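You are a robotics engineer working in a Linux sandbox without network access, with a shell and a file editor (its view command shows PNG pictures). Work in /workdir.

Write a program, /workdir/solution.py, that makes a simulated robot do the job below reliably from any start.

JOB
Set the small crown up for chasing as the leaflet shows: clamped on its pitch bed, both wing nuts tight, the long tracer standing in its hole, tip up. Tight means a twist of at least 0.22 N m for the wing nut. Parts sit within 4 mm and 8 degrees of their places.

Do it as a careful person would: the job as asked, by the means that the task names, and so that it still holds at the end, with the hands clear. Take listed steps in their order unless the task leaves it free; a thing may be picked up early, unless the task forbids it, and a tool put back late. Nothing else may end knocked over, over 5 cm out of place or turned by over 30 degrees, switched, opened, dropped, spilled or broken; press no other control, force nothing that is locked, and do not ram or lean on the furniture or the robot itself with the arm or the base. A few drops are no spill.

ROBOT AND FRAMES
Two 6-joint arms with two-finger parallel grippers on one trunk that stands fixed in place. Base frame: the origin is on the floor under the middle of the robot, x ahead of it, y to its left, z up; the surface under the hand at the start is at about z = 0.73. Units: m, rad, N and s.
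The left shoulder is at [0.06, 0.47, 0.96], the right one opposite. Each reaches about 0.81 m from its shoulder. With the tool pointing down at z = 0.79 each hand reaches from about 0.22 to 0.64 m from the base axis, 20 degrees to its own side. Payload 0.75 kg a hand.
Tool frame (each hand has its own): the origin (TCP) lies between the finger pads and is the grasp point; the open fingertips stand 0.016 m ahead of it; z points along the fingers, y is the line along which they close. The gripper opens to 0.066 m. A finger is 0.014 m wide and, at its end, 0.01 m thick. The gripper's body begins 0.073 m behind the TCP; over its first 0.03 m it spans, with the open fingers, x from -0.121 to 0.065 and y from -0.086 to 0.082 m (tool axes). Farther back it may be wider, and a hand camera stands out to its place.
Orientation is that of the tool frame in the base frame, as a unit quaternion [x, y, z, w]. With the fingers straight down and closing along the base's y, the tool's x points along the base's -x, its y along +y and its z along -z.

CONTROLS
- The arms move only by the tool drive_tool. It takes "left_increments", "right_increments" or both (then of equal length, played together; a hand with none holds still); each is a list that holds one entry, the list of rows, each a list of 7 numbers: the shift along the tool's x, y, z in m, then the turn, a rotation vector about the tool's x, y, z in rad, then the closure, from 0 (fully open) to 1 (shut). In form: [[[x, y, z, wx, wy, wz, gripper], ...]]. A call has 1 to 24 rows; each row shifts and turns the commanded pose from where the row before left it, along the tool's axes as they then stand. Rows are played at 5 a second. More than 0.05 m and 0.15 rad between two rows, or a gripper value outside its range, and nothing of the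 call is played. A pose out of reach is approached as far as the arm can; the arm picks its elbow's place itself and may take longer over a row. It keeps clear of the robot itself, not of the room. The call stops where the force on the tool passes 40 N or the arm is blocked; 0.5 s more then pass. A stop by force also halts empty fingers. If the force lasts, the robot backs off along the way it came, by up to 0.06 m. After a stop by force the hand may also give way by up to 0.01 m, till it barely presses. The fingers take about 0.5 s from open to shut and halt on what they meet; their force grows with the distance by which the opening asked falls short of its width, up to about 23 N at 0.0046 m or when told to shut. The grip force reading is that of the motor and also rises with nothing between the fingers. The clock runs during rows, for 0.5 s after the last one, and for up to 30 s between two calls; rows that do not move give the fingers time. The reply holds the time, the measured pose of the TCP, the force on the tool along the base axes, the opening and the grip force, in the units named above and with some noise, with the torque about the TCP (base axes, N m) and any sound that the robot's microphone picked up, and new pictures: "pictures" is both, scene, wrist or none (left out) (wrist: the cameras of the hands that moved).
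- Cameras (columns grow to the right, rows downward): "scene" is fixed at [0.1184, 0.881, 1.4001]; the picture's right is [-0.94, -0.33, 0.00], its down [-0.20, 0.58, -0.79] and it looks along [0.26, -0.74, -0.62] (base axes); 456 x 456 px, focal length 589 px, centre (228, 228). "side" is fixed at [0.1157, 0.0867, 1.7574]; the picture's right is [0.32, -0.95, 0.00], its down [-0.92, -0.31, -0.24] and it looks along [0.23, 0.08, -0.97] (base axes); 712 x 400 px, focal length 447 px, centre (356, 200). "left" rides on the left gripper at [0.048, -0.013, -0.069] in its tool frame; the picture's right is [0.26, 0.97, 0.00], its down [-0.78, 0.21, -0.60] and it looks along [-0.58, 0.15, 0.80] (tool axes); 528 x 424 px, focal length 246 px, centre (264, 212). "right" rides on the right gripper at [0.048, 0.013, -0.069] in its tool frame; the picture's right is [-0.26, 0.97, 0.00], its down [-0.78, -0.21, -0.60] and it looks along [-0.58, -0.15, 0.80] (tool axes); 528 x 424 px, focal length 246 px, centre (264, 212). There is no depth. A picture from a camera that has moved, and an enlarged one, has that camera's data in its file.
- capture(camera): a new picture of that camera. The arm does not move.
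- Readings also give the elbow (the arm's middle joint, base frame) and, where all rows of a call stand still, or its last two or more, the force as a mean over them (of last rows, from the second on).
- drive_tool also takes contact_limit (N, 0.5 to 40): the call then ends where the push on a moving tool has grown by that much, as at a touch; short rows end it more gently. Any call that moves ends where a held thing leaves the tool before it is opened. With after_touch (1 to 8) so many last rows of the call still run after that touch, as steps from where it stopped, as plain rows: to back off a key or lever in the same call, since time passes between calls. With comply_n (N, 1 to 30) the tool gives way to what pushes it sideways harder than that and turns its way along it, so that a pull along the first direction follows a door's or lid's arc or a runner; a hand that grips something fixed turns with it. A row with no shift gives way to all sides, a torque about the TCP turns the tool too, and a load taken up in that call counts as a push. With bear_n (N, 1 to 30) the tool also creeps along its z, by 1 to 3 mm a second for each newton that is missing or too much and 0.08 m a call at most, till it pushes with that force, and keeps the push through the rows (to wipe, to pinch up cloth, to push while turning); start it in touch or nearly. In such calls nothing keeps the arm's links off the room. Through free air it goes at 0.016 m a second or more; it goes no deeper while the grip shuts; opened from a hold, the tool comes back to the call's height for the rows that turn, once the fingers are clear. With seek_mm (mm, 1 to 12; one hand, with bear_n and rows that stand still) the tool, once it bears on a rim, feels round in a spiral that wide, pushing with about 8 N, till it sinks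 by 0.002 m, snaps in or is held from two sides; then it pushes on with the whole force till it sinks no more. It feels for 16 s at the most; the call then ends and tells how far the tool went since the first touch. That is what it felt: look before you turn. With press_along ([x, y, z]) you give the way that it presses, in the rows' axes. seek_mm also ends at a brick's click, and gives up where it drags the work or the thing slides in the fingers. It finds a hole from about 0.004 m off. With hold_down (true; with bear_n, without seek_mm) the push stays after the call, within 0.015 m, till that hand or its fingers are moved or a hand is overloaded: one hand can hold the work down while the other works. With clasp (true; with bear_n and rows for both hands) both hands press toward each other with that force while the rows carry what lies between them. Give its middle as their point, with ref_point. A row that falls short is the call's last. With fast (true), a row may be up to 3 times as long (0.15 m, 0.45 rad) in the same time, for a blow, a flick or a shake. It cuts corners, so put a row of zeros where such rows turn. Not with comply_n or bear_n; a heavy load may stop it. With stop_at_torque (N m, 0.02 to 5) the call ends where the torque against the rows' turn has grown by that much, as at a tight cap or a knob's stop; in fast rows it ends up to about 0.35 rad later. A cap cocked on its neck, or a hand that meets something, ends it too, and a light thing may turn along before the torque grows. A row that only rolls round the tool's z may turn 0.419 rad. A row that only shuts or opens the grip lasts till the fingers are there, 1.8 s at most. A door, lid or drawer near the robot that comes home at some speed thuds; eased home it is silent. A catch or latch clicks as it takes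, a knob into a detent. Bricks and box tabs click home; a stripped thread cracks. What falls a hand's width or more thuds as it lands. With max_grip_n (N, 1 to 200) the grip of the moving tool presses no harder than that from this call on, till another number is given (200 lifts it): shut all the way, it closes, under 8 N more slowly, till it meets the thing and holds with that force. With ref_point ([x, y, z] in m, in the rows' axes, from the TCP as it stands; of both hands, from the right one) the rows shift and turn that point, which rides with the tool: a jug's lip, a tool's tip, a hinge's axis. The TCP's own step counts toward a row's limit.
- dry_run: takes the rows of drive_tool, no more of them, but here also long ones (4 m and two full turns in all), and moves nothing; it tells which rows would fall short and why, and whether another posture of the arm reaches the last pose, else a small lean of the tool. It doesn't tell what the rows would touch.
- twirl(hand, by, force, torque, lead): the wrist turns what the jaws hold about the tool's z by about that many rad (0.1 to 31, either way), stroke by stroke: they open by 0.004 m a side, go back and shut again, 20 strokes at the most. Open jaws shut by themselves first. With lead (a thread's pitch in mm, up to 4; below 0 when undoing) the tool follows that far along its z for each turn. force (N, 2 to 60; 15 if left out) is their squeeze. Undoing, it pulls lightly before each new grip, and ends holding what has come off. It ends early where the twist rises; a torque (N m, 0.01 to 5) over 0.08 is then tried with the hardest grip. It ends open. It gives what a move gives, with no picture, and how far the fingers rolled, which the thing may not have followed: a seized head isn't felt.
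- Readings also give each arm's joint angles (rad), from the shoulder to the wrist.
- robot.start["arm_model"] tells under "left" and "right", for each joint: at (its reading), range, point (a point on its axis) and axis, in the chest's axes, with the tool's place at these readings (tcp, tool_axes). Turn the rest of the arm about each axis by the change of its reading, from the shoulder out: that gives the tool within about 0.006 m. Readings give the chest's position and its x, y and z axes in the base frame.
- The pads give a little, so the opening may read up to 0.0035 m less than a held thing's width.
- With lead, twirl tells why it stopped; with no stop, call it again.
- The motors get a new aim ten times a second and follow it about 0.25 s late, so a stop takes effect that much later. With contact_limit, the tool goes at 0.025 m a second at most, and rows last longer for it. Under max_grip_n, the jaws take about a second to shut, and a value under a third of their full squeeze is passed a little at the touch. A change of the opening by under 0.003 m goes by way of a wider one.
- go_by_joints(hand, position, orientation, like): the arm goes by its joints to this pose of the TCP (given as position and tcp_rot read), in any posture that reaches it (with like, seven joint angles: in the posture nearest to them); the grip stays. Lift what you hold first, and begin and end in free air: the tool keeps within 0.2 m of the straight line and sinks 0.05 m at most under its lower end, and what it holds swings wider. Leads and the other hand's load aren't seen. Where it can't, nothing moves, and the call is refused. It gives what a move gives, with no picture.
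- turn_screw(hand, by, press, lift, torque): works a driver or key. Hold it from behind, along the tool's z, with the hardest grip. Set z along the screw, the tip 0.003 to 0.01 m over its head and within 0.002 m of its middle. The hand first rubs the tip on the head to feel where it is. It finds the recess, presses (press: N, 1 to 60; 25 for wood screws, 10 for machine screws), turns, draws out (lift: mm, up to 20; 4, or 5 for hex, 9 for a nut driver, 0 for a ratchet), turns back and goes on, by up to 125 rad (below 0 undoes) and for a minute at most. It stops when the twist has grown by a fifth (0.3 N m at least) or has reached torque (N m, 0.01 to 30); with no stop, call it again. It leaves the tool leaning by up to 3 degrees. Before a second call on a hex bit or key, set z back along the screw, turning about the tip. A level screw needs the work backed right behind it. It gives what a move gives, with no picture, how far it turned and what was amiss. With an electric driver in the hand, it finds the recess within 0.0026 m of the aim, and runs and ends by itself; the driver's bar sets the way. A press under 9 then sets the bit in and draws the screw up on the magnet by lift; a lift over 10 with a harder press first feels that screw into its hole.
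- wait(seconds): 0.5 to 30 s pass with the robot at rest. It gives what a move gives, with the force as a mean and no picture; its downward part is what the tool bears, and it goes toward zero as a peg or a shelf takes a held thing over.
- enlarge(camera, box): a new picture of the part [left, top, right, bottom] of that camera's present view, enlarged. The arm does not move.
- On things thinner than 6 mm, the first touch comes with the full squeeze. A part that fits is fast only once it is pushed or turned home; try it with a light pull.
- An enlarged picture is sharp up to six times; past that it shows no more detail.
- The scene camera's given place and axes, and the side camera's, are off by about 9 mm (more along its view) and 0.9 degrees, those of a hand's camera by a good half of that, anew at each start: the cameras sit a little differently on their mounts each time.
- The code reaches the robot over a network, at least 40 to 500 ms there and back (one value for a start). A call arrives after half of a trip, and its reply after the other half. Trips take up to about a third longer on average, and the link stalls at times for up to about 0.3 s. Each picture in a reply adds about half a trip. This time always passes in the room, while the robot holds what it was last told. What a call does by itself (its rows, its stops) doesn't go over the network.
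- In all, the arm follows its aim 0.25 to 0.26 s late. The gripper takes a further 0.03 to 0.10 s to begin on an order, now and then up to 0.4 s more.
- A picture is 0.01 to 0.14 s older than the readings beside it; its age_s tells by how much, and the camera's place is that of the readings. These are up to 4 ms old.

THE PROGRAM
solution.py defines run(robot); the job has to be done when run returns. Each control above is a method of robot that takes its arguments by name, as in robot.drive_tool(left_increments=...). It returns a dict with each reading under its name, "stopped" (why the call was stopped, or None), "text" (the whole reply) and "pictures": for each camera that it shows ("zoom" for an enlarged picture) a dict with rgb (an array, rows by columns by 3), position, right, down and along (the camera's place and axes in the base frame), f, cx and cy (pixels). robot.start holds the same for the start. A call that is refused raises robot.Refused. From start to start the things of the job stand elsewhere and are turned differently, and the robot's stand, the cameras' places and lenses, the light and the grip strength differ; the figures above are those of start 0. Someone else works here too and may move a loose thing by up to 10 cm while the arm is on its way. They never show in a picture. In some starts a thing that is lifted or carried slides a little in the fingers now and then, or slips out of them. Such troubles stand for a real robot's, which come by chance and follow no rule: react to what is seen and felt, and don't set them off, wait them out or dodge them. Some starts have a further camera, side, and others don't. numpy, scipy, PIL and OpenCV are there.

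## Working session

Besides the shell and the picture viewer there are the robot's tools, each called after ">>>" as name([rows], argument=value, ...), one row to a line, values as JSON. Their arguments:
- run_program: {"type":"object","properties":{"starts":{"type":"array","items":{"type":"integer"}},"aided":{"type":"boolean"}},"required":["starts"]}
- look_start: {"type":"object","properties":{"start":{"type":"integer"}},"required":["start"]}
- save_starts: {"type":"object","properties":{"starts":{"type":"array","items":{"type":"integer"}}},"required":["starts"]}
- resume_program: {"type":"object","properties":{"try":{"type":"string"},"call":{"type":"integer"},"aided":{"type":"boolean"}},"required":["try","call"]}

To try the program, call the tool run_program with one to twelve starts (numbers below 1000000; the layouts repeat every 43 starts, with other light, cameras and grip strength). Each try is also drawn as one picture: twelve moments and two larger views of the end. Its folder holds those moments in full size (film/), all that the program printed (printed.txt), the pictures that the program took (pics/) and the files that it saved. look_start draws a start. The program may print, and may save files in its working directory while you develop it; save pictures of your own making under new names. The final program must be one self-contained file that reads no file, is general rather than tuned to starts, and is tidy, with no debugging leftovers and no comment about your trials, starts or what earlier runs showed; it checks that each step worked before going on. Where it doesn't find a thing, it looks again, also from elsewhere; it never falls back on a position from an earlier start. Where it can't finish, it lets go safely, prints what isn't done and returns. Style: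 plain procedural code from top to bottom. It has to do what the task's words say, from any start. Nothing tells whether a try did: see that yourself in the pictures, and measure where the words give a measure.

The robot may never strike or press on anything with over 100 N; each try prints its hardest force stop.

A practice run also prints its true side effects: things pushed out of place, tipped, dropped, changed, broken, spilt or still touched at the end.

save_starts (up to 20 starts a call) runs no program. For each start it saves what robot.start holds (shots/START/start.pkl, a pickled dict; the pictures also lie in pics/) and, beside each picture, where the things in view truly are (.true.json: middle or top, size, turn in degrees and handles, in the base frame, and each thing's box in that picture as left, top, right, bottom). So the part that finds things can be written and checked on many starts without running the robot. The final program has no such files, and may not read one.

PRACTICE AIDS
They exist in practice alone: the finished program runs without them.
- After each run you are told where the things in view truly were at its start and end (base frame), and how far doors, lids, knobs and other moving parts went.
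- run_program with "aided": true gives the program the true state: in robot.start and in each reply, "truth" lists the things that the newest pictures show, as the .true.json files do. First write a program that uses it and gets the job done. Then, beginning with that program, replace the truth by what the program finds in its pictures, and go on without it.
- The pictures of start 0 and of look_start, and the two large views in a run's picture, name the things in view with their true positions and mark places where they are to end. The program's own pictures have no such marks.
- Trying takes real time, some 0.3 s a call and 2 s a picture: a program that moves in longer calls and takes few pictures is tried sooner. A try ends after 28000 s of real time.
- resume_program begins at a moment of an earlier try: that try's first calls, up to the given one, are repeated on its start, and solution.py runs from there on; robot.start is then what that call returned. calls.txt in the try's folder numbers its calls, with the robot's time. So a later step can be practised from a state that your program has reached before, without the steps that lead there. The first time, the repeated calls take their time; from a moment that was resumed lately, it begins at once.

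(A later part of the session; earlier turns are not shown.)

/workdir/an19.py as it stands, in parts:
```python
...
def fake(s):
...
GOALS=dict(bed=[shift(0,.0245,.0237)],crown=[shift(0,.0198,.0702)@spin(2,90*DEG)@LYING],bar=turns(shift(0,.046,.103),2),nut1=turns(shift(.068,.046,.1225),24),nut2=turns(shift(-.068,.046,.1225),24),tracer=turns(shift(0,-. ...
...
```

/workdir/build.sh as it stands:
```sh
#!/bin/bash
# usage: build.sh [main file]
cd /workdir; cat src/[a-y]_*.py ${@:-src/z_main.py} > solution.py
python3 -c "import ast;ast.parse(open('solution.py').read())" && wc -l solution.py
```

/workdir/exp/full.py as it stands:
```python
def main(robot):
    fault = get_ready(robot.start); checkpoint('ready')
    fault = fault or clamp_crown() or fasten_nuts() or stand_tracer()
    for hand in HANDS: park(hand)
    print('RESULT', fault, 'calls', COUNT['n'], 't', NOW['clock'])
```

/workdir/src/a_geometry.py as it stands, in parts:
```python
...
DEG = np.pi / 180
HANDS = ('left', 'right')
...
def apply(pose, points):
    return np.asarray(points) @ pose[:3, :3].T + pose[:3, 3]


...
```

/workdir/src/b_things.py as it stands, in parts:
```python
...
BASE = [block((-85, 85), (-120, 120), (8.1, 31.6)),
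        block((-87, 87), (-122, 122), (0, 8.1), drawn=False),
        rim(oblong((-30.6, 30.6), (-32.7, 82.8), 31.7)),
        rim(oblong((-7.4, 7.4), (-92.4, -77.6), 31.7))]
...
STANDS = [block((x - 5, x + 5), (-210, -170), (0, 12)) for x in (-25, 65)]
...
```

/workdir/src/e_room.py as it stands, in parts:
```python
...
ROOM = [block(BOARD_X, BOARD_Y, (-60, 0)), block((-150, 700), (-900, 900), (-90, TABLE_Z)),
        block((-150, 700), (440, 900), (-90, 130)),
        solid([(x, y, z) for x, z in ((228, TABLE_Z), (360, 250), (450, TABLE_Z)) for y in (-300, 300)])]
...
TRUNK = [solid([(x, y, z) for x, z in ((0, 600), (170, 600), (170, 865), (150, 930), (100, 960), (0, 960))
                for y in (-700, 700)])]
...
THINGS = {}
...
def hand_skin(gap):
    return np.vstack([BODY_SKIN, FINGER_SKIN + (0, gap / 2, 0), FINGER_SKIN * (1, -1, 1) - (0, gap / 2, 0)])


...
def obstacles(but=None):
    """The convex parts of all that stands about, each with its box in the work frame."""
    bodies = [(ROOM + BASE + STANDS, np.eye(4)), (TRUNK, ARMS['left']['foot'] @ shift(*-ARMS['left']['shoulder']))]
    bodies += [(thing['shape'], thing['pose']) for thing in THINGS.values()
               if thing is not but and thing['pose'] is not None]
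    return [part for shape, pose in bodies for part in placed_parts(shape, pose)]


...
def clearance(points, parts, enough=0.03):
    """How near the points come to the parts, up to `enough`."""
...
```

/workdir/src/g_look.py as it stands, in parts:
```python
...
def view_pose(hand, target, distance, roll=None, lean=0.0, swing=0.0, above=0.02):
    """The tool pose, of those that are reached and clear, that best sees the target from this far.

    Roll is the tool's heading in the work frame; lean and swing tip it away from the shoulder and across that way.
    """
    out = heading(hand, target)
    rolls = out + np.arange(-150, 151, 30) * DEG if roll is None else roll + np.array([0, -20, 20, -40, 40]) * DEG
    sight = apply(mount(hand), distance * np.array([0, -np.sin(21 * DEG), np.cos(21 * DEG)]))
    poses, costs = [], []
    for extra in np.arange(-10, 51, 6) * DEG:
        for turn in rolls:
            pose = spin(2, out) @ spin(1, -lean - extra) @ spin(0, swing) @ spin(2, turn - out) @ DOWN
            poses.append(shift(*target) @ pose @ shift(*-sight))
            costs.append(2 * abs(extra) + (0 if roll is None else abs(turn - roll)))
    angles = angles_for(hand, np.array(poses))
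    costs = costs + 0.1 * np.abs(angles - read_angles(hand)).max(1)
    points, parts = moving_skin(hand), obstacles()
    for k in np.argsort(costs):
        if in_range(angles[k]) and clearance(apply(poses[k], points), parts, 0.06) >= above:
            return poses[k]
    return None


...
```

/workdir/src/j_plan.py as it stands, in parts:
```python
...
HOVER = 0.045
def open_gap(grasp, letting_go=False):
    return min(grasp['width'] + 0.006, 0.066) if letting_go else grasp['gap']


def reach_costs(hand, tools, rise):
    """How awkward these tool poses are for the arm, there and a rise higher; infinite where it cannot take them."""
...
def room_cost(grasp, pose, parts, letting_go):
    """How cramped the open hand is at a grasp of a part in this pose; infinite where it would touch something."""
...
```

```bash
cd /workdir && export OMP_NUM_THREADS=1
(python3 an19.py $(seq 0 21) > plan_a.txt 2>&1 &) ; python3 an19.py $(seq 22 42) > plan_b.txt 2>&1; sleep 20; cat plan_a.txt plan_b.txt | awk '/^[0-9]/{s=$1} /NONE|@|c[4-9]\.|c[1-9][0-9]/{print s,$0}' | cut -c1-170
```

```text
0    nut2  | r w17 l20>20 c5.1 @[-120, -240, 0] | l w17 l0>0 c2.0 2.9s
0    tracer  | r w9 l5>5 c8.4 @[-90, -300, 5] | r w9 l35>55 c5.8 3.5s
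1    bar  | r w24 l0>0 c4.0 @[-30, -70, 35] | l w24 l0>0 c2.0 1.2s
1    tracer  | r w9 l0>0 c8.3 @[-90, -300, 5] | r w9 l40>50 c5.8 3.0s
2    tracer  | r w9 l0>0 c8.3 @[-90, -210, 5] | r w9 l40>50 c5.8 4.3s
3    bar  | r w24 l0>0 c4.1 @[-30, -70, 35] | l w24 l0>0 c2.0 1.6s
3    nut1  | r w17 l0>0 c4.1 @[-60, -55, 32] | l w17 l0>0 c2.1 3.1s
3    tracer  | r w9 l0>0 c8.3 @[-90, -300, 5] | r w9 l40>50 c5.8 3.6s
4    tracer  | r w9 l0>0 c8.3 @[-90, -210, 5] | r w9 l40>50 c5.8 4.5s
5    tracer  | r w9 l0>0 c8.3 @[-90, -270, 5] | r w9 l40>50 c5.8 4.0s
6    bar  | r w24 l0>0 c4.0 @[-30, -70, 35] | l w24 l0>0 c2.0 2.0s
6    nut1  | r w17 l0>0 c4.1 @[-60, -55, 32] | l w17 l0>0 c2.1 3.1s
6    nut2  NONE 3.2s
6    tracer  | r w9 l0>0 c8.3 @[-90, -300, 5] | r w9 l40>50 c5.8 5.2s
7    bed  | l w55 l10>10 c4.5 @[60, 180, 0] | l w55 l10>10 c2.4 2.1s
7    tracer  | r w9 l0>0 c8.3 @[-90, -210, 5] | r w9 l40>50 c5.8 5.4s
8    tracer  | r w9 l0>0 c8.3 @[-90, -270, 5] | r w9 l40>50 c5.8 4.7s
9    bed  | l w55 l0>0 c7.0 @[60, 210, 0] | l w55 l40>40 c5.0 3.8s
9    tracer  | r w9 l0>0 c8.3 @[-90, -240, 5] | r w9 l40>50 c5.8 5.6s
10    tracer  | r w9 l0>0 c8.3 @[-90, -210, 5] | r w9 l40>50 c5.8 5.3s
11    bar  | r w24 l0>0 c4.1 @[-30, -70, 35] | l w24 l0>0 c2.0 2.5s
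11    nut1  | r w17 l0>0 c4.1 @[-60, -55, 32] | l w17 l0>0 c2.1 4.7s
11    tracer  | r w9 l0>0 c8.3 @[-90, -300, 5] | r w9 l40>50 c5.8 4.3s
12    bar  | r w24 l0>0 c4.0 @[-30, -70, 35] | l w24 l0>0 c2.0 2.2s
12    tracer  | r w9 l0>0 c8.3 @[-90, -300, 5] | r w9 l40>50 c5.8 5.6s
13    tracer  | r w9 l0>0 c8.3 @[-90, -270, 5] | r w9 l40>50 c5.8 4.3s
14    nut2  | r w3 l0>0 c5.6 @[-90, -240, 0] | l w17 l0>0 c2.0 3.6s
14    tracer  | r w9 l5>5 c8.4 @[-90, -300, 5] | r w9 l35>55 c5.8 5.7s
15    bed  | l w55 l0>0 c7.0 @[60, 210, 0] | l w55 l40>40 c5.0 4.3s
15    tracer  | r w9 l0>0 c8.3 @[-90, -240, 5] | r w9 l40>50 c5.8 4.7s
16    bar  | r w24 l10>10 c4.3 @[-30, -85, 35] | l w24 l0>0 c2.0 2.5s
16    nut1  | r w17 l0>0 c4.1 @[-120, -120, 0] | l w17 l10>10 c2.1 3.7s
16    nut2  | r w17 l0>0 c4.0 @[-120, -90, 0] | l w17 l0>0 c2.0 3.0s
16    tracer  | r w9 l10>10 c8.7 @[-120, -300, 5] | r w9 l40>50 c5.8 5.1s
17    tracer  | r w9 l0>0 c8.3 @[-90, -210, 5] | r w9 l40>50 c5.8 5.0s
18    bed  | l w55 l0>0 c7.0 @[60, 210, 0] | l w55 l40>40 c5.0 3.6s
18    nut2  | r w40 l38>60 c6.0 6.9s
18    tracer  | r w9 l0>0 c8.3 @[-90, -240, 5] | r w9 l40>50 c5.8 4.3s
19    nut1  | r w40 l48>50 c6.5 6.2s
19    tracer  | r w9 l0>0 c8.3 @[-90, -210, 5] | r w9 l40>50 c5.8 4.8s
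20    bar  | r w24 l10>10 c4.2 @[-30, -85, 35] | l w24 l0>0 c2.0 2.0s
20    nut1  | l w40 l30>30 c4.2 0.0s
20    nut2  | r w40 l40>40 c4.5 3.2s
20    tracer  | r w9 l10>10 c8.7 @[-120, -300, 5] | r w9 l40>50 c5.8 4.4s
21    tracer  | r w9 l0>0 c8.3 @[-90, -210, 5] | r w9 l40>50 c5.8 4.4s
22    bar  | r w24 l0>0 c4.0 @[-30, -70, 35] | l w24 l0>0 c2.0 1.9s
22    nut1  | r w40 l0>0 c4.4 @[-60, -70, 32] | l w17 l0>0 c2.1 3.2s
22    tracer  | r w9 l0>0 c8.3 @[-90, -300, 5] | r w9 l40>50 c5.8 3.2s
23    bed  | l w55 l0>0 c5.9 @[60, 210, 0] | r w55 l30>30 c3.9 1.2s
23    tracer  | r w9 l0>0 c8.3 @[0, -270, 5] | r w9 l40>50 c5.8 3.2s
24    bar  | r w24 l10>10 c4.5 @[-30, -85, 35] | l w24 l0>0 c2.0 1.6s
24    nut1  | r w17 l0>0 c4.1 @[-120, -120, 0] | l w17 l10>10 c2.1 2.6s
24    nut2  | r w40 l40>40 c4.4 2.2s
24    tracer  | r w9 l10>10 c8.7 @[-120, -300, 5] | r w9 l40>50 c5.8 3.8s
25    bed  | l w55 l0>0 c7.0 @[60, 210, 0] | l w55 l40>40 c5.0 3.1s
25    nut2  | r w40 l38>60 c6.0 5.2s
25    tracer  | r w9 l0>0 c8.3 @[-90, -240, 5] | r w9 l40>50 c5.8 5.2s
26    bar  NONE 2.0s
26    tracer  | r w9 l0>0 c8.3 @[-90, -210, 5] | r w9 l40>50 c5.8 6.2s
27    tracer  | r w9 l0>0 c8.3 @[-90, -210, 5] | r w9 l40>50 c5.8 5.5s
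28    tracer  | r w9 l0>0 c8.3 @[-90, -210, 5] | r w9 l40>50 c5.8 5.6s
29    bar  | r w24 l0>0 c4.1 @[-30, -70, 35] | l w24 l0>0 c2.0 2.5s
29    nut1  | r w17 l30>30 c4.0 0.0s
29    tracer  | r w9 l0>0 c8.3 @[-90, -270, 5] | r w9 l40>50 c5.8 4.6s
30    bed  | l w55 l0>0 c7.0 @[60, 210, 0] | l w55 l40>40 c5.0 4.1s
30    tracer  | r w9 l0>0 c8.3 @[-90, -240, 5] | r w9 l40>50 c5.8 5.4s
31    bar  | r w24 l0>0 c4.0 @[-60, -70, 35] | l w24 l0>0 c2.0 1.8s
31    nut2  | r w17 l30>30 c4.1 0.1s
31    tracer  | r w9 l0>0 c8.3 @[-120, -270, 5] | r w9 l40>50 c5.8 4.4s
32    bed  | l w55 l0>0 c7.0 @[60, 210, 0] | l w55 l40>40 c5.0 3.6s
32    tracer  | r w9 l0>0 c8.3 @[-90, -240, 5] | r w9 l40>50 c5.8 5.0s
33    bed  | l w55 l20>20 c6.7 @[60, 210, 0] | l w55 l0>0 c4.2 2.3s
33    tracer  | r w9 l0>0 c8.3 @[-90, -180, 5] | r w9 l40>50 c5.8 4.6s
34    bed  | l w55 l0>0 c5.9 @[60, 210, 0] | r w55 l30>30 c3.9 2.1s
34    nut1  | r w40 l48>50 c5.9 6.9s
34    tracer  | r w9 l0>0 c8.3 @[0, -270, 5] | r w9 l40>50 c5.8 4.7s
35    bed  | l w55 l10>10 c7.4 @[60, 240, 0] | l w55 l40>40 c5.0 3.5s
35    tracer  | r w9 l0>0 c8.3 @[-90, -180, 5] | r w9 l40>50 c5.8 4.8s
36    nut2  NONE 4.8s
36    tracer  | r w9 l0>0 c8.3 @[-90, -210, 5] | r w9 l40>50 c5.8 5.6s
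37    bar  | r w24 l0>0 c4.2 @[-30, -85, 35] | l w24 l10>10 c2.1 2.1s
37    nut1  | r w40 l0>0 c4.8 @[-60, -85, 32] | l w17 l10>10 c2.5 3.7s
37    tracer  | r w9 l5>5 c8.5 @[-120, -300, 5] | r w9 l40>50 c5.8 4.5s
38    tracer  | r w9 l0>0 c8.3 @[-90, -210, 5] | r w9 l40>50 c5.8 4.6s
39    bed  | l w55 l0>0 c7.0 @[60, 240, 0] | l w55 l40>40 c5.0 3.0s
39    tracer  | r w9 l0>0 c8.3 @[-90, -180, 5] | r w9 l40>50 c5.8 4.5s
40    nut1  | r w3 l30>30 c4.8 3.2s
40    tracer  | r w9 l0>0 c8.3 @[-90, -270, 5] | r w9 l40>50 c5.8 4.2s
41    tracer  | r w9 l0>0 c8.3 @[-90, -210, 5] | r w9 l40>50 c5.8 5.1s
42    bed  | l w55 l0>0 c7.0 @[60, 210, 0] | l w55 l40>40 c5.0 3.4s
42    tracer  | r w9 l0>0 c8.3 @[-90, -240, 5] | r w9 l40>50 c5.8 4.7s
```

>>> run_program(starts=[3,42,18,0], aided=true)

```text
start 3: the program ran to its end; ended at 80 s after 33 calls; force stops 0; side effects: none; picture: runs/031_start3/film.png
truly, at the start (base frame, m): pitch bed middle [0.498, 0.236, 0.76], turned 175.0 degrees; small pitch-filled crown middle [0.377, 0.297, 0.78], turned 0.0 degrees; clamp bar middle [0.437, -0.138, 0.761], turned -90.0 degrees; long tracer middle [0.55, -0.233, 0.764], turned -90.0 degrees; wing nut middle [0.356, -0.27, 0.756], turned 34.0 degrees; wing nut middle [0.621, -0.103, 0.756], turned -128.0 degrees; chasing clamp middle [0.417, 0.052, 0.807], turned -90.0 degrees; grey work board middle [0.452, 0.052, 0.747], turned -90.0 degrees
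truly, at the end (base frame, m): pitch bed middle [0.498, 0.236, 0.76], turned 175.0 degrees; small pitch-filled crown middle [0.377, 0.297, 0.78], turned 0.0 degrees; clamp bar middle [0.437, -0.138, 0.761], turned -90.0 degrees; long tracer middle [0.55, -0.233, 0.764], turned -90.0 degrees; wing nut middle [0.356, -0.27, 0.756], turned 34.0 degrees; wing nut middle [0.621, -0.103, 0.756], turned -128.0 degrees; blue name plate middle [0.417, 0.555, 0.766], turned -90.0 degrees; red name plate middle [0.465, 0.555, 0.766], turned -90.0 degrees; yellow name plate middle [0.513, 0.555, 0.766], turned -90.0 degrees; plate block middle [0.465, 0.555, 0.74], turned -90.0 degrees
CK ready call 33
#33 SEAT bed FAILED t 79.3
CK bed call 33
RESULT the bed is not in its place calls 33 t 79.3

start 42: the program ran to its end; ended at 67 s after 33 calls; force stops 0; side effects: none; picture: runs/031_start42/film.png
truly, at the start (base frame, m): pitch bed middle [0.489, 0.282, 0.76], turned -31.0 degrees; small pitch-filled crown middle [0.377, 0.197, 0.78], turned 0.0 degrees; clamp bar middle [0.437, -0.238, 0.761], turned -90.0 degrees; long tracer middle [0.55, -0.333, 0.764], turned -90.0 degrees; wing nut middle [0.504, -0.415, 0.756], turned -112.0 degrees; wing nut middle [0.613, -0.181, 0.756], turned 146.0 degrees; chasing clamp middle [0.417, -0.048, 0.807], turned -90.0 degrees; grey work board middle [0.452, -0.048, 0.747], turned -90.0 degrees
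truly, at the end (base frame, m): pitch bed middle [0.489, 0.282, 0.76], turned -31.0 degrees; small pitch-filled crown middle [0.377, 0.197, 0.78], turned 0.0 degrees; clamp bar middle [0.437, -0.238, 0.761], turned -90.0 degrees; long tracer middle [0.55, -0.333, 0.764], turned -90.0 degrees; wing nut middle [0.504, -0.415, 0.756], turned -112.0 degrees; wing nut middle [0.613, -0.181, 0.756], turned 146.0 degrees; blue name plate middle [0.417, 0.455, 0.766], turned -90.0 degrees; red name plate middle [0.465, 0.455, 0.766], turned -90.0 degrees; yellow name plate middle [0.513, 0.455, 0.766], turned -90.0 degrees; plate block middle [0.465, 0.455, 0.74], turned -90.0 degrees; blue checked cloth middle [0.504, 0.631, 0.747]; divider middle [0.665, 0.428, 0.768], turned -90.0 degrees
CK ready call 33
#33 SEAT bed FAILED t 66.9
CK bed call 33
RESULT the bed is not in its place calls 33 t 66.9

start 18: the program ran to its end; ended at 69 s after 33 calls; force stops 0; side effects: none; picture: runs/031_start18/film.png
truly, at the start (base frame, m): pitch bed middle [0.513, 0.147, 0.76], turned 97.0 degrees; small pitch-filled crown middle [0.377, 0.197, 0.78], turned 0.0 degrees; clamp bar middle [0.521, -0.257, 0.752], turned 125.0 degrees; long tracer middle [0.55, -0.333, 0.764], turned -90.0 degrees; wing nut middle [0.364, -0.295, 0.756], turned 152.0 degrees; wing nut middle [0.386, -0.447, 0.738], turned -3.0 degrees; chasing clamp middle [0.417, -0.048, 0.807], turned -90.0 degrees; grey work board middle [0.452, -0.048, 0.747], turned -90.0 degrees; leaflet middle [0.767, -0.025, 0.863], turned -86.0 degrees
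truly, at the end (base frame, m): pitch bed middle [0.513, 0.147, 0.76], turned 97.0 degrees; small pitch-filled crown middle [0.377, 0.197, 0.78], turned 0.0 degrees; clamp bar middle [0.521, -0.257, 0.752], turned 125.0 degrees; long tracer middle [0.55, -0.333, 0.764], turned -90.0 degrees; wing nut middle [0.364, -0.295, 0.756], turned 152.0 degrees; wing nut middle [0.386, -0.447, 0.738], turned -3.0 degrees; blue name plate middle [0.417, 0.455, 0.766], turned -90.0 degrees; red name plate middle [0.465, 0.455, 0.766], turned -90.0 degrees; yellow name plate middle [0.513, 0.455, 0.766], turned -90.0 degrees; plate block middle [0.465, 0.455, 0.74], turned -90.0 degrees; blue checked cloth middle [0.504, 0.631, 0.747]; divider middle [0.665, 0.428, 0.768], turned -90.0 degrees; divider middle [0.665, 0.472, 0.768], turned -90.0 degrees
CK ready call 33
#33 SEAT bed FAILED t 69.0
CK bed call 33
RESULT the bed is not in its place calls 33 t 69.0

start 0: the program ran to its end; ended at 64 s after 33 calls; force stops 0; side effects: none; picture: runs/031_start0/film.png
truly, at the start (base frame, m): pitch bed middle [0.523, 0.241, 0.76], turned -58.0 degrees; small pitch-filled crown middle [0.327, 0.447, 0.78], turned 0.0 degrees; clamp bar middle [0.496, 0.005, 0.756], turned -126.0 degrees; long tracer middle [0.5, -0.083, 0.764], turned -90.0 degrees; wing nut middle [0.328, -0.031, 0.756], turned -20.0 degrees; wing nut middle [0.585, -0.097, 0.756], turned 4.0 degrees; chasing clamp middle [0.367, 0.202, 0.807], turned -90.0 degrees; grey work board middle [0.402, 0.202, 0.747], turned -90.0 degrees
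truly, at the end (base frame, m): pitch bed middle [0.523, 0.241, 0.76], turned -58.0 degrees; small pitch-filled crown middle [0.327, 0.447, 0.78], turned 0.0 degrees; clamp bar middle [0.496, 0.005, 0.756], turned -126.0 degrees; long tracer middle [0.5, -0.083, 0.764], turned -90.0 degrees; wing nut middle [0.328, -0.031, 0.756], turned -20.0 degrees; wing nut middle [0.585, -0.097, 0.756], turned 4.0 degrees; chasing clamp middle [0.367, 0.202, 0.807], turned -90.0 degrees; grey work board middle [0.402, 0.202, 0.747], turned -90.0 degrees; blue name plate middle [0.367, 0.705, 0.766], turned -90.0 degrees; red name plate middle [0.415, 0.705, 0.766], turned -90.0 degrees; yellow name plate middle [0.463, 0.705, 0.766], turned -90.0 degrees; plate block middle [0.415, 0.705, 0.74], turned -90.0 degrees
CK ready call 33
#33 SEAT bed FAILED t 64.5
CK bed call 33
RESULT the bed is not in its place calls 33 t 64.5
```

```bash
cd /workdir && export OMP_NUM_THREADS=1 && sed -i 's/clearance(apply(poses\[k\], points), parts, 0.06) >= above/clearance(apply(poses[k], points), parts, above) >= above/' src/g_look.py && ./build.sh exp/harness.py exp/aid.py exp/full.py && cat > an41.py <<'EOF'
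from an19 import *
s=int(sys.argv[1]); name=sys.argv[2]; fake(s)
for n,g in GOALS.items():
    if n==name: break
    THINGS[n]['pose']=g[0]
t=THINGS[name]; parts=obstacles(t)
names=['ROOM%d'%i for i in range(len(ROOM))]+['BASE%d'%i for i,p in enumerate(BASE) if p['faces'] is not None]+['STAND']*len(STANDS)+['TRUNK']*len(TRUNK)
for k,g in enumerate(t['grasps']):
    at=t['pose']@g['tool']; rc=[float(reach_costs(h,at[None],HOVER)[0]) for h in HANDS]
    if min(rc)<np.inf:
        pts=apply(at,hand_skin(open_gap(g))); cl=[min(clearance(pts+(0,0,r),[p]) for r in (0,.015,.03)) for p in parts]
        print(k,'w%d'%(g['width']*1e3),'lean %d'%(np.arccos(-at[2,2])/DEG),np.round(rc,1),'room %.1f'%room_cost(g,t['pose'],parts,False),[(names[i] if i<len(names) else 'thing',round(c*1e3,1)) for i,c in enumerate(cl) if c<.003])
EOF
python3 an41.py 6 nut2; python3 an41.py 26 bar; python3 an41.py 36 nut2
```

```text
1790 solution.py
17 w24 lean 40 [1.5 inf] room inf [('ROOM0', np.float64(1.6)), ('ROOM5', np.float64(1.7)), ('BASE0', np.float64(-3.4))]
10 w17 lean 19 [0.3 inf] room inf [('ROOM0', np.float64(2.2)), ('ROOM5', np.float64(-1.8)), ('BASE8', np.float64(-2.1)), ('BASE9', np.float64(1.8)), ('thing', np.float64(-5.6)), ('thing', np.float64(-1.5)), ('thing', np.float64(-22.6)), ('thing', np.float64(-2.4)), ('thing', np.float64(-1.5)), ('thing', np.float64(1.4))]
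11 w17 lean 19 [0.4 inf] room inf [('ROOM0', np.float64(2.1)), ('ROOM5', np.float64(-3.0)), ('BASE8', np.float64(-3.3)), ('BASE9', np.float64(0.6)), ('thing', np.float64(-4.5)), ('thing', np.float64(0.6)), ('thing', np.float64(1.6))]
12 w17 lean 29 [0.6 inf] room inf [('ROOM0', np.float64(1.9)), ('ROOM5', np.float64(-6.6)), ('BASE0', np.float64(-0.4)), ('BASE8', np.float64(-6.6)), ('BASE9', np.float64(-3.0)), ('thing', np.float64(-5.6)), ('thing', np.float64(-1.0)), ('thing', np.float64(-14.3)), ('thing', np.float64(-23.9)), ('thing', np.float64(-4.8)), ('thing', np.float64(2.5)), ('thing', np.float64(0.7))]
13 w17 lean 29 [0.6 inf] room inf [('ROOM0', np.float64(1.7)), ('ROOM5', np.float64(-4.3)), ('BASE8', np.float64(-6.5)), ('BASE9', np.float64(-2.7)), ('thing', np.float64(-5.3)), ('thing', np.float64(0.6)), ('thing', np.float64(-5.1)), ('thing', np.float64(1.8))]
26 w40 lean 19 [inf 1.3] room inf [('ROOM5', np.float64(-0.1)), ('BASE0', np.float64(2.4)), ('BASE8', np.float64(-0.4)), ('thing', np.float64(-5.0)), ('thing', np.float64(-0.4)), ('thing', np.float64(-0.7))]
28 w40 lean 29 [inf 0.6] room inf [('BASE0', np.float64(-0.8)), ('thing', np.float64(2.5))]
29 w40 lean 29 [inf 0.6] room inf [('BASE0', np.float64(2.7)), ('thing', np.float64(-1.6))]
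30 w40 lean 40 [inf 1.2] room inf [('BASE0', np.float64(-11.2))]
31 w40 lean 40 [inf 1.1] room inf [('BASE0', np.float64(-1.3))]
32 w40 lean 29 [inf 0.6] room inf [('BASE0', np.float64(0.9))]
33 w40 lean 29 [inf 0.6] room inf [('thing', np.float64(0.2))]
34 w40 lean 40 [inf 1.2] room inf [('BASE0', np.float64(-11.2))]
35 w40 lean 40 [inf 1.2] room inf [('BASE0', np.float64(2.3))]
36 w40 lean 50 [inf 2.2] room inf [('ROOM0', np.float64(-14.9)), ('ROOM1', np.float64(0.1)), ('BASE0', np.float64(-10.8)), ('BASE1', np.float64(-3.9)), ('thing', np.float64(-5.0))]
37 w40 lean 50 [inf 2.2] room inf [('BASE0', np.float64(-11.1)), ('thing', np.float64(0.3))]
38 w40 lean 59 [inf 2.5] room inf [('ROOM0', np.float64(-29.3)), ('ROOM1', np.float64(-26.3)), ('BASE0', np.float64(-11.7)), ('BASE1', np.float64(-3.0)), ('STAND', np.float64(-0.2)), ('thing', np.float64(-5.0))]
39 w40 lean 59 [inf 2.5] room inf [('ROOM0', np.float64(2.2)), ('BASE0', np.float64(-11.5)), ('BASE1', np.float64(-2.2)), ('thing', np.float64(-5.3))]
58 w3 lean 14 [0.2 inf] room inf [('ROOM5', np.float64(-3.6)), ('BASE8', np.float64(-0.4)), ('BASE9', np.float64(-2.1)), ('thing', np.float64(-5.2)), ('thing', np.float64(-1.2)), ('thing', np.float64(-12.1)), ('thing', np.float64(-4.4)), ('thing', np.float64(-1.7)), ('thing', np.float64(0.7))]
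59 w3 lean 14 [0.2 inf] room inf [('ROOM5', np.float64(-3.0)), ('BASE8', np.float64(-3.3)), ('BASE9', np.float64(0.6)), ('thing', np.float64(-5.4)), ('thing', np.float64(-0.9)), ('thing', np.float64(-0.9)), ('thing', np.float64(-1.6))]
60 w3 lean 29 [0.6 inf] room inf [('ROOM5', np.float64(-5.4)), ('BASE0', np.float64(2.7)), ('BASE8', np.float64(-5.7)), ('BASE9', np.float64(-1.8)), ('thing', np.float64(-5.3)), ('thing', np.float64(-1.3)), ('thing', np.float64(-6.6)), ('thing', np.float64(-23.1)), ('thing', np.float64(-2.5)), ('thing', np.float64(1.3)), ('thing', np.float64(2.1))]
61 w3 lean 29 [0.6 inf] room inf [('ROOM5', np.float64(-6.7)), ('BASE8', np.float64(-6.8)), ('BASE9', np.float64(-3.2)), ('thing', np.float64(-5.3)), ('thing', np.float64(1.9)), ('thing', np.float64(0.5)), ('thing', np.float64(-11.6)), ('thing', np.float64(-2.8)), ('thing', np.float64(0.3)), ('thing', np.float64(1.0))]
70 w3 lean 29 [0.6 inf] room inf [('ROOM5', np.float64(-2.6)), ('BASE8', np.float64(-1.9)), ('BASE9', np.float64(0.9)), ('thing', np.float64(-5.7)), ('thing', np.float64(-1.0)), ('thing', np.float64(-12.8)), ('thing', np.float64(-24.6)), ('thing', np.float64(-1.9)), ('thing', np.float64(-1.4)), ('thing', np.float64(1.0))]
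71 w3 lean 29 [0.6 inf] room inf [('ROOM5', np.float64(-3.0)), ('BASE8', np.float64(-3.3)), ('BASE9', np.float64(0.5)), ('thing', np.float64(-4.1)), ('thing', np.float64(1.4)), ('thing', np.float64(2.0)), ('thing', np.float64(1.8))]
```

>>> run_program(starts=[3,42,18,0], aided=true)

```text
start 3: the program ran to its end; ended at 847 s after 404 calls; force stops 0; side effects: none; picture: runs/032_start3/film.png
truly, at the start (base frame, m): pitch bed middle [0.498, 0.236, 0.76], turned 175.0 degrees; small pitch-filled crown middle [0.377, 0.297, 0.78], turned 0.0 degrees; clamp bar middle [0.437, -0.138, 0.761], turned -90.0 degrees; long tracer middle [0.55, -0.233, 0.764], turned -90.0 degrees; wing nut middle [0.356, -0.27, 0.756], turned 34.0 degrees; wing nut middle [0.621, -0.103, 0.756], turned -128.0 degrees; chasing clamp middle [0.417, 0.052, 0.807], turned -90.0 degrees; grey work board middle [0.452, 0.052, 0.747], turned -90.0 degrees
truly, at the end (base frame, m): pitch bed middle [0.417, 0.077, 0.784], turned -90.0 degrees; small pitch-filled crown middle [0.416, 0.071, 0.815], turned -1.0 degrees; clamp bar middle [0.417, 0.098, 0.852], turned -90.0 degrees; long tracer middle [0.55, -0.233, 0.764], turned -90.0 degrees; wing nut middle [0.356, -0.27, 0.756], turned 33.0 degrees; wing nut middle [0.485, 0.098, 0.878], turned -174.0 degrees; blue name plate middle [0.417, 0.555, 0.766], turned -90.0 degrees; red name plate middle [0.465, 0.555, 0.766], turned -90.0 degrees; yellow name plate middle [0.513, 0.555, 0.766], turned -90.0 degrees; plate block middle [0.465, 0.555, 0.74], turned -90.0 degrees
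er 10 [ 0.4 -0.   2.1] [-0.3 -0.   0. ] F [7.5, -6.8, 9.2]
#283   held True s0.59 moved [ 1.  -0.1  1.6] [-0.6  1.1  3.4] gap 0.0163 at [ 69.6  46.1 122.2] [-0.3 -1.  -3.4] T[1.4 0.1 0.1] y177.0 t0
#286   sight left True [-0.  0.  0.  0.  0. -0.]
#287   held True s0.62 moved [0.5 0.  3.6] [-0.   0.6  0.6] gap 0.0154 at [ 69.7  47.5 164.8] [ 0.1 -0.5 -0.8] T[ 0.6  0.5 -0.3] y179.0 t0
#299   lower 11 [ 0.7 -0.1  2. ] [-0.3 -0.5  0. ] F [-7.9, 8.2, 6.7]
#301   held True s0.61 moved [ 0.9 -0.1  1.2] [0.2 0.  0.1] gap 0.0149 at [ 69.7  46.2 122.4] [-0.1 -0.5 -0. ] T[1.6 0.2 0.4] y-180.0 t0
#302   LOST nut [67. 46. 15.]
#304  study nut s0.00 NONE [-16.  59.  11.] T[ 68  46 133] y-174.0 t0
#307  study nut s0.05 NONE [-82. 137.  11.] T[ 68  46 133] y-174.0 t0
#310  study nut s0.00 NONE [-46.  17.  11.] T[ 68  46 133] y-174.0 t0
#321  study nut s0.01 NONE [ 212. -211.   11.] T[ 68  46 133] y-174.0 t0
#323  study nut s0.00 NONE [ 119. -199.   11.] T[ 68  46 133] y-174.0 t0
#325  study nut s0.00 NONE [  68. -307.   11.] T[ 68  46 133] y-174.0 t0
#328  study nut s0.00 NONE [269. 302.  11.] T[ 68  46 133] y-174.0 t0
#330  study nut s0.00 NONE [176. 365.  11.] T[ 68  46 133] y-174.0 t0
#332  study nut s0.00 NONE [101. 311.  11.] T[ 68  46 133] y-174.0 t0
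#334  study nut s0.00 NONE [173. 137.  11.] T[ 68  46 133] y-174.0 t0
#336  study nut s0.00 NONE [107. 230.  11.] T[ 68  46 133] y-174.0 t0
#338  study nut s0.00 NONE [188. 134.  11.] T[ 68  46 133] y-174.0 t0
#354  study nut s0.00 NONE [173.  -7.  11.] T[ 68  46 133] y-174.0 t0
#356  study nut s0.00 NONE [269. -76.  11.] T[ 68  46 133] y-174.0 t0
#359  study nut s0.28 NONE [56. 86. 11.] T[ 68  46 133] y-174.0 t0
#363  study nut s0.00 NONE [125.  47.  11.] T[ 68  46 133] y-174.0 t0
#366  study nut s0.19 NONE [113.  65.  11.] T[ 68  46 133] y-174.0 t0
#385  study nut s0.00 NONE [  11. -148.   11.] T[ 68  46 133] y-174.0 t0
#387  study nut s0.00 NONE [ 116. -175.   11.] T[ 68  46 133] y-174.0 t0
#389  study nut s0.00 NONE [  35. -142.   11.] T[ 68  46 133] y-174.0 t0
#392  study nut s0.00 NONE [128.   5.  11.] T[ 68  46 133] y-174.0 t0
#394  study nut s0.03 NONE [ 41. -22.  11.] T[ 68  46 133] y-174.0 t0
#396  study nut s0.00 NONE [  17. -130.   11.] T[ 68  46 133] y-174.0 t0
#400  study nut s0.29 NONE [101.  41.  11.] T[ 68  46 133] y-174.0 t0
#403  study nut s0.36 NONE [ 44. -52.  11.] T[ 68  46 133] y-174.0 t0
#403 SEAT nut FAILED t 838.1
CK nut call 403
RESULT a wing nut is not on its stud and tight calls 404 t 846.5

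start 42: the program ran to its end; ended at 1592 s after 1159 calls; force stops 1, the hardest at 50 N; side effects: none; picture: runs/032_start42/film.png
truly, at the start (base frame, m): pitch bed middle [0.489, 0.282, 0.76], turned -31.0 degrees; small pitch-filled crown middle [0.377, 0.197, 0.78], turned 0.0 degrees; clamp bar middle [0.437, -0.238, 0.761], turned -90.0 degrees; long tracer middle [0.55, -0.333, 0.764], turned -90.0 degrees; wing nut middle [0.504, -0.415, 0.756], turned -112.0 degrees; wing nut middle [0.613, -0.181, 0.756], turned 146.0 degrees; chasing clamp middle [0.417, -0.048, 0.807], turned -90.0 degrees; grey work board middle [0.452, -0.048, 0.747], turned -90.0 degrees
truly, at the end (base frame, m): pitch bed middle [0.418, -0.023, 0.784], turned -91.0 degrees; small pitch-filled crown middle [0.418, -0.029, 0.815], turned -1.0 degrees; clamp bar middle [0.418, -0.002, 0.852], turned -90.0 degrees; long tracer middle [0.417, -0.133, 0.803], turned -89.0 degrees; wing nut middle [0.349, -0.002, 0.871], turned 67.0 degrees; wing nut middle [0.485, -0.002, 0.871], turned 105.0 degrees; blue name plate middle [0.417, 0.455, 0.766], turned -90.0 degrees; red name plate middle [0.465, 0.455, 0.766], turned -90.0 degrees; yellow name plate middle [0.513, 0.455, 0.766], turned -90.0 degrees; plate block middle [0.465, 0.455, 0.74], turned -90.0 degrees; blue checked cloth middle [0.504, 0.631, 0.747]; divider middle [0.665, 0.428, 0.768], turned -90.0 degrees
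  66.1   87.8 -173.6] T[ 0.5 -1.3 -1.8] y30.0 t90
#1052  put_down 
#1055   held True s0.70 moved [ 0.3 -0.2 -0.5] [1.  0.6 0. ] gap 0.0094 at [ -89.7 -269.8   49.6] [ 55.9  89.  176. ] T[ 0.2 -0.6 -0.3] y30.0 t91
#1065   lower 9 [ 0.1 -0.6  0.6] [-0.1 -0.5 -0.3] F [-1.5, -1.4, 10.9]
#1067 plan tracer ('right', np.int64(52), '[  0.  -85.   58.3] [0. 0. 0.]', True, 5.8) 2.0s
#1071  confirm tracer True s0.72 moved [ 0.   0.2 -0.9] [ 0.7 -0.3  0.2] T[-0.1  0.3 -1. ] y30.0 t90
#1080   lower 8 [ 0.2 -0.9  3.2] [-0.5 -0.8  0.4] F [-8.8, -2.7, 28.2]
  [1081 drive_tool] STOP stopped in row 1 (right hand): the force on the tool passed its limit at 50 N (the readings are from after the stop); the commanded pose is now the measured one
#1083  TAKE FAILED tracer 0.0295
#1087  study tracer s0.75 [ -97.4 -274.8    4.2] [ 52.7  89.8 173. ] T[ 0.5 -0.6 -0.8] y30.0 t90
#1087 plan tracer ('right', np.int64(41), '[ -90.  -270.     4.9] [-120.   90.    0.]', False, 8.4) 2.6s
#1090  confirm tracer True s0.65 moved [ 0.5 -0.   1.5] [-0.5 -0.2  0.3] T[ 1.  -0.6  0.7] y30.0 t90
#1098   lower 7 [0.4 0.1 0.5] [ 0.1 -0.2  0.1] F [1.6, 0.3, 4.1]
#1102   held True s0.72 moved [-0.3  0.3  1.6] [3.  1.9 0.5] gap 0.0092 at [-100.  -276.4   48.2] [  69.1   85.7 -170.8] T[-0.1 -0.2 -0.8] y30.0 t90
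#1102  put_down 
#1105   held True s0.71 moved [ 0.  -0.1  0. ] [ 0.3  0.1 -0. ] gap 0.0092 at [ -89.  -269.5   50.8] [  90.4   89.8 -149.6] T[ 0.9 -0.3 -1.2] y30.0 t91
#1114   lower 8 [0.1 0.5 0.6] [ 0.5 -0.5  0.1] F [0.6, 0.9, 5.9]
#1116 plan tracer ('right', np.int64(52), '[  0.  -85.   58.3] [0. 0. 0.]', True, 5.8) 1.6s
#1119  confirm tracer True s0.71 moved [-0.2  1.2 -0.8] [ 0.6 -0.5  0.2] T[-0.3  0.3 -0.9] y30.0 t90
#1128   lower 8 [0.4 0.2 3.3] [-0.1 -0.6  0.3] F [-3.2, -1.6, 20.5]
#1132   held True s0.63 moved [1.  0.5 0.5] [ 0.2 -0.7  0.7] gap 0.009 at [ -97.1 -278.2   46.4] [  9.5  89.1 128.6] T[-0.2 -0.  -0.6] y29.0 t90
#1134   sight right False [0. 0. 0. 0. 0. 0.]
#1135   held True s0.73 moved [0.  0.1 0.2] [0.8 0.3 0.4] gap 0.009 at [ -0.1 -85.9 103. ] [ 0.1  0.6 -0.7] T[0.9 0.1 0.2] y-89.0 t1
#1153   lower 17 [2.7 1.1 1. ] [ 0.5 -1.5  0. ] F [-4.8, -7.3, 13.4]
#1155   held True s0.74 moved [ 1.5  0.1 -1.9] [ 1.   2.8 -0.1] gap 0.009 at [ -0.9 -84.3  57.9] [-0.1  1.3 -0.8] T[-1.9  0.7  0.1] y-89.0 t0
#1158  confirm tracer True s0.70 moved [-0.2  0.3 -0.2] [-0.2  0.3 -1.8] T[-0.2  0.3  0.3] y-89.0 t0
#1158 SEAT tracer right t 1586.0
CK tracer call 1158
RESULT None calls 1159 t 1591.9

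start 18: the program ran to its end; ended at 798 s after 508 calls; force stops 0; side effects: none; picture: runs/032_start18/film.png
truly, at the start (base frame, m): pitch bed middle [0.513, 0.147, 0.76], turned 97.0 degrees; small pitch-filled crown middle [0.377, 0.197, 0.78], turned 0.0 degrees; clamp bar middle [0.521, -0.257, 0.752], turned 125.0 degrees; long tracer middle [0.55, -0.333, 0.764], turned -90.0 degrees; wing nut middle [0.364, -0.295, 0.756], turned 152.0 degrees; wing nut middle [0.386, -0.447, 0.738], turned -3.0 degrees; chasing clamp middle [0.417, -0.048, 0.807], turned -90.0 degrees; grey work board middle [0.452, -0.048, 0.747], turned -90.0 degrees; leaflet middle [0.767, -0.025, 0.863], turned -86.0 degrees
truly, at the end (base frame, m): pitch bed middle [0.418, -0.024, 0.784], turned -90.0 degrees; small pitch-filled crown middle [0.418, -0.027, 0.815], turned 0.0 degrees; clamp bar middle [0.418, -0.003, 0.852], turned -90.0 degrees; long tracer middle [0.55, -0.333, 0.764], turned -90.0 degrees; wing nut middle [0.485, -0.002, 0.871], turned 25.0 degrees; wing nut middle [0.33, -0.268, 0.753], turned 30.0 degrees; blue name plate middle [0.417, 0.455, 0.766], turned -90.0 degrees; red name plate middle [0.465, 0.455, 0.766], turned -90.0 degrees; yellow name plate middle [0.513, 0.455, 0.766], turned -90.0 degrees; plate block middle [0.465, 0.455, 0.74], turned -90.0 degrees; blue checked cloth middle [0.504, 0.631, 0.747]; divider middle [0.665, 0.428, 0.768], turned -90.0 degrees
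73.0 t0
#410    stroke [ 67.8  45.  131.4] -1.01>2.72 tw 0.10 see True s0.74 [ 68.7  45.8 115.2] [ -0.1   0.2 111.5] T[0.  0.  0.1] y112.0 t0
  [442 drive_tool] STOP stopped in row 1 (right hand): the held thing left the tool; the commanded pose is now the measured one
#445    stroke [ 68.   47.3 129.5] -1.19>1.24 tw 0.40 see True s0.71 [ 68.   45.9 114.4] [-0.1  0.2 24.5] T[ 0.   0.  -0.7] y25.0 t0
#446 TIGHTEN other nut True t 653.3
CK tight_other_nut call 446
#446 plan nut None 6.7s
#450  study nut s0.71 [ -30.3 -388.7   -4.8] [100.8   5.7  -2.4] T[ 0.1 -0.4  0.2] y-3.0 t98
#450 plan nut ('right', np.int64(47), '[ -90.  -210.     9.2] [99.  0. 30.]', False, 9.5) 6.4s
#454  confirm nut True s0.56 moved [0.1 0.1 0.1] [-1.8  0.5 -0.2] T[ 0.1 -0.4  0.6] y-3.0 t98
#463   lower 8 [0.9 0.5 0.4] [ 0.   0.4 -0. ] F [-2.3, -1.0, 4.1]
#467   held True s0.60 moved [-0.2 -0.   2.2] [ 1.4 -1.  -0.1] gap 0.0395 at [ -33.  -388.3   36. ] [98.2  8.8 -2.6] T[ 0.3 -1.1 -1.5] y-3.0 t98
#467  put_down 
#470   held True s0.65 moved [ 0.5 -0.1 -0.8] [-0.6 -0.2  0.2] gap 0.0395 at [ -89.3 -208.5   55.3] [98.7 -0.6 29.3] T[-0.   0.1 -0.3] y30.0 t99
#479   lower 8 [-1.3 -0.2  0.5] [ 0.3  0.2 -0. ] F [-4.2, -2.7, 6.3]
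#481 plan nut ('right', np.int64(36), '[-68.   46.  122.5] [  0.   0. 180.]', True, 6.3) 5.4s
#485  confirm nut True s0.58 moved [-2.8 -0.7 -0.5] [ 2.3 -7.6 -0.3] T[-0.2  0.  -0.7] y30.0 t98
#485  TAKE FAILED nut 0.0492
#485 plan nut None 4.9s
#488  study nut s0.20 NONE [ -91. -217.   11.] T[ -87 -220    8] y30.0 t98
#491  study nut s0.65 [ -92.8 -210.4    9.2] [98.7  0.4 31.9] T[-0.1  0.4 -0.4] y30.0 t98
#491 plan nut ('right', np.int64(38), '[-68.   46.  122.5] [  0.   0. 180.]', True, 6.3) 4.4s
#494  confirm nut True s0.63 moved [ 0.4  0.1 -0.7] [ 2.8 -7.9 -2.1] T[ 0.2  0.3 -0.9] y30.0 t98
#494  TAKE FAILED nut 0.0499
#494 plan nut None 3.8s
#497  study nut s0.25 NONE [ -91. -217.   11.] T[ -87 -220    8] y30.0 t98
#500  study nut s0.63 [ -92.5 -210.3    9.1] [98.6  0.3 32. ] T[ 0.2  0.5 -0.6] y30.0 t98
#500 plan nut ('right', np.int64(39), '[-68.   46.  122.5] [ 0.  0. 75.]', True, 6.4) 4.6s
#504  confirm nut True s0.64 moved [-0.4 -1.   0.9] [  6.5 -10.2  -2.4] T[-0.2 -0.5  0.3] y30.0 t98
#504  TAKE FAILED nut 0.0499
#504 plan nut None 3.6s
#507  study nut s0.68 [ -92.1 -210.5    8.5] [97.9 -5.8 30.8] T[ 0.6  0.2 -1. ] y30.0 t98
#507 plan nut None 3.8s
#507 SEAT nut FAILED t 789.1
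CK nut call 507
RESULT a wing nut is not on its stud and tight calls 508 t 798.3

start 0: the program ran to its end; ended at 527 s after 370 calls; force stops 0; side effects: none; picture: runs/032_start0/film.png
truly, at the start (base frame, m): pitch bed middle [0.523, 0.241, 0.76], turned -58.0 degrees; small pitch-filled crown middle [0.327, 0.447, 0.78], turned 0.0 degrees; clamp bar middle [0.496, 0.005, 0.756], turned -126.0 degrees; long tracer middle [0.5, -0.083, 0.764], turned -90.0 degrees; wing nut middle [0.328, -0.031, 0.756], turned -20.0 degrees; wing nut middle [0.585, -0.097, 0.756], turned 4.0 degrees; chasing clamp middle [0.367, 0.202, 0.807], turned -90.0 degrees; grey work board middle [0.402, 0.202, 0.747], turned -90.0 degrees
truly, at the end (base frame, m): pitch bed middle [0.367, 0.227, 0.784], turned -90.0 degrees; small pitch-filled crown middle [0.366, 0.221, 0.815], turned 0.0 degrees; clamp bar middle [0.367, 0.248, 0.852], turned -90.0 degrees; long tracer middle [0.5, -0.083, 0.764], turned -90.0 degrees; wing nut middle [0.435, 0.248, 0.871], turned 161.0 degrees; wing nut middle [0.541, -0.122, 0.753], turned 48.0 degrees; chasing clamp middle [0.367, 0.202, 0.807], turned -90.0 degrees; grey work board middle [0.402, 0.202, 0.747], turned -90.0 degrees; blue name plate middle [0.367, 0.705, 0.766], turned -90.0 degrees; red name plate middle [0.415, 0.705, 0.766], turned -90.0 degrees; yellow name plate middle [0.463, 0.705, 0.766], turned -90.0 degrees; plate block middle [0.415, 0.705, 0.74], turned -90.0 degrees
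0 t0
#278    stroke [ 69.6  44.9 131.5] -1.12>2.90 tw 0.03 see True s0.75 [ 68.2  46.2 119.1] [ 0.3  0.4 38.2] T[0. 0. 0.] y-142.0 t0
#285    stroke [ 69.2  46.9 132.1] -1.16>2.90 tw 0.02 see True s0.75 [ 68.1  46.3 118.3] [ 0.4  0.5 37.8] T[0.  0.  0.3] y37.0 t0
#292    stroke [ 68.2  47.1 132.8] -1.15>2.90 tw 0.05 see True s0.77 [ 67.9  46.1 117.6] [ 0.3  0.6 38.3] T[ 0.   0.  -0.4] y-142.0 t0
#300    stroke [ 68.9  47.5 130.7] -1.16>2.90 tw 0.07 see True s0.74 [ 68.2  46.4 117.2] [ 0.2  0.5 37.4] T[0.  0.  0.2] y37.0 t0
#308    stroke [ 68.2  45.4 129.1] -1.14>2.89 tw 0.02 see True s0.75 [ 68.   46.3 116.4] [ 0.1  0.4 35.9] T[0.  0.  0.4] y-145.0 t0
#317    stroke [ 68.6  44.9 128.8] -1.11>2.90 tw 0.02 see True s0.73 [ 68.3  46.2 115.9] [ 0.2  0.6 36.9] T[ 0.   0.  -0.1] y36.0 t0
#326    stroke [ 68.3  46.3 127.9] -1.12>2.90 tw -0.08 see True s0.75 [ 68.2  46.2 115.3] [ 0.1  0.8 34.4] T[0.  0.  0.3] y-146.0 t0
  [332 drive_tool] STOP stopped in row 10 (left hand): the torque grew by the amount asked; the commanded pose is now the measured one
#337    stroke [ 67.8  46.9 127.3] -1.08>0.65 tw 0.36 see True s0.69 [ 67.9  46.4 114.5] [  0.4   0.4 160.5] T[ 0.   0.  -0.5] y161.0 t0
#338 TIGHTEN other nut True t 468.1
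CK tight_other_nut call 338
#338 plan nut ('right', np.int64(0), '[ -90. -240.    0.] [  0.   0. 150.]', False, 5.6) 3.0s
#343  confirm nut True s0.63 moved [0.  0.1 0.9] [-0.6  0.1 -0.3] T[ 0.5 -0.4  1.4] y4.0 t0
#353   lower 9 [1.7 1.3 2.8] [0.6 0.6 0.2] F [1.7, 3.1, 1.8]
#357   held True s0.69 moved [-0.3  0.2  0.2] [ 0.5  0.7 -0.1] gap 0.0159 at [ 218.1 -300.4   42.2] [-0.3  1.2  3.4] T[ 1.3 -0.4  1.1] y3.0 t1
#357  put_down 
  [358 drive_tool] STOP stopped in row 6 (right hand): the held thing left the tool; the commanded pose is now the measured one
#358  TRAVEL FAILED right [ -89.  -240.1   67.1] [  0.5 -30.  149.9] [ 0.92  0.73  1.41  0.48  1.19 -1.94] 
#359   LOST nut [ 196. -287.   15.]
#359   held FAIL s0.69 moved [0. 0. 0.] [0. 0. 0.] gap 0.0 at [ 195.8 -287.4   72.6] [-3.6  4.1 18. ] T[22.3 36.4 75.5] y48.0 t98
#363  study nut s0.63 [ 166.9 -316.4   10. ] [98.2  8.2 47.2] T[0.7 0.1 0.4] y48.0 t98
#363 plan nut None 5.2s
#366  study nut s0.63 [ 167.4 -316.5   10.5] [98.   8.6 47.5] T[1.3 0.  1. ] y48.0 t98
#369  study tracer s0.70 [ 133.3 -285.3   18.6] [-68.6  89.1 -68.6] T[ 0.5 -0.3 -0.4] y-90.0 t90
#369 plan nut None 5.1s
#369 SEAT nut FAILED t 515.2
CK nut call 369
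RESULT a wing nut is not on its stud and tight calls 370 t 526.8
```

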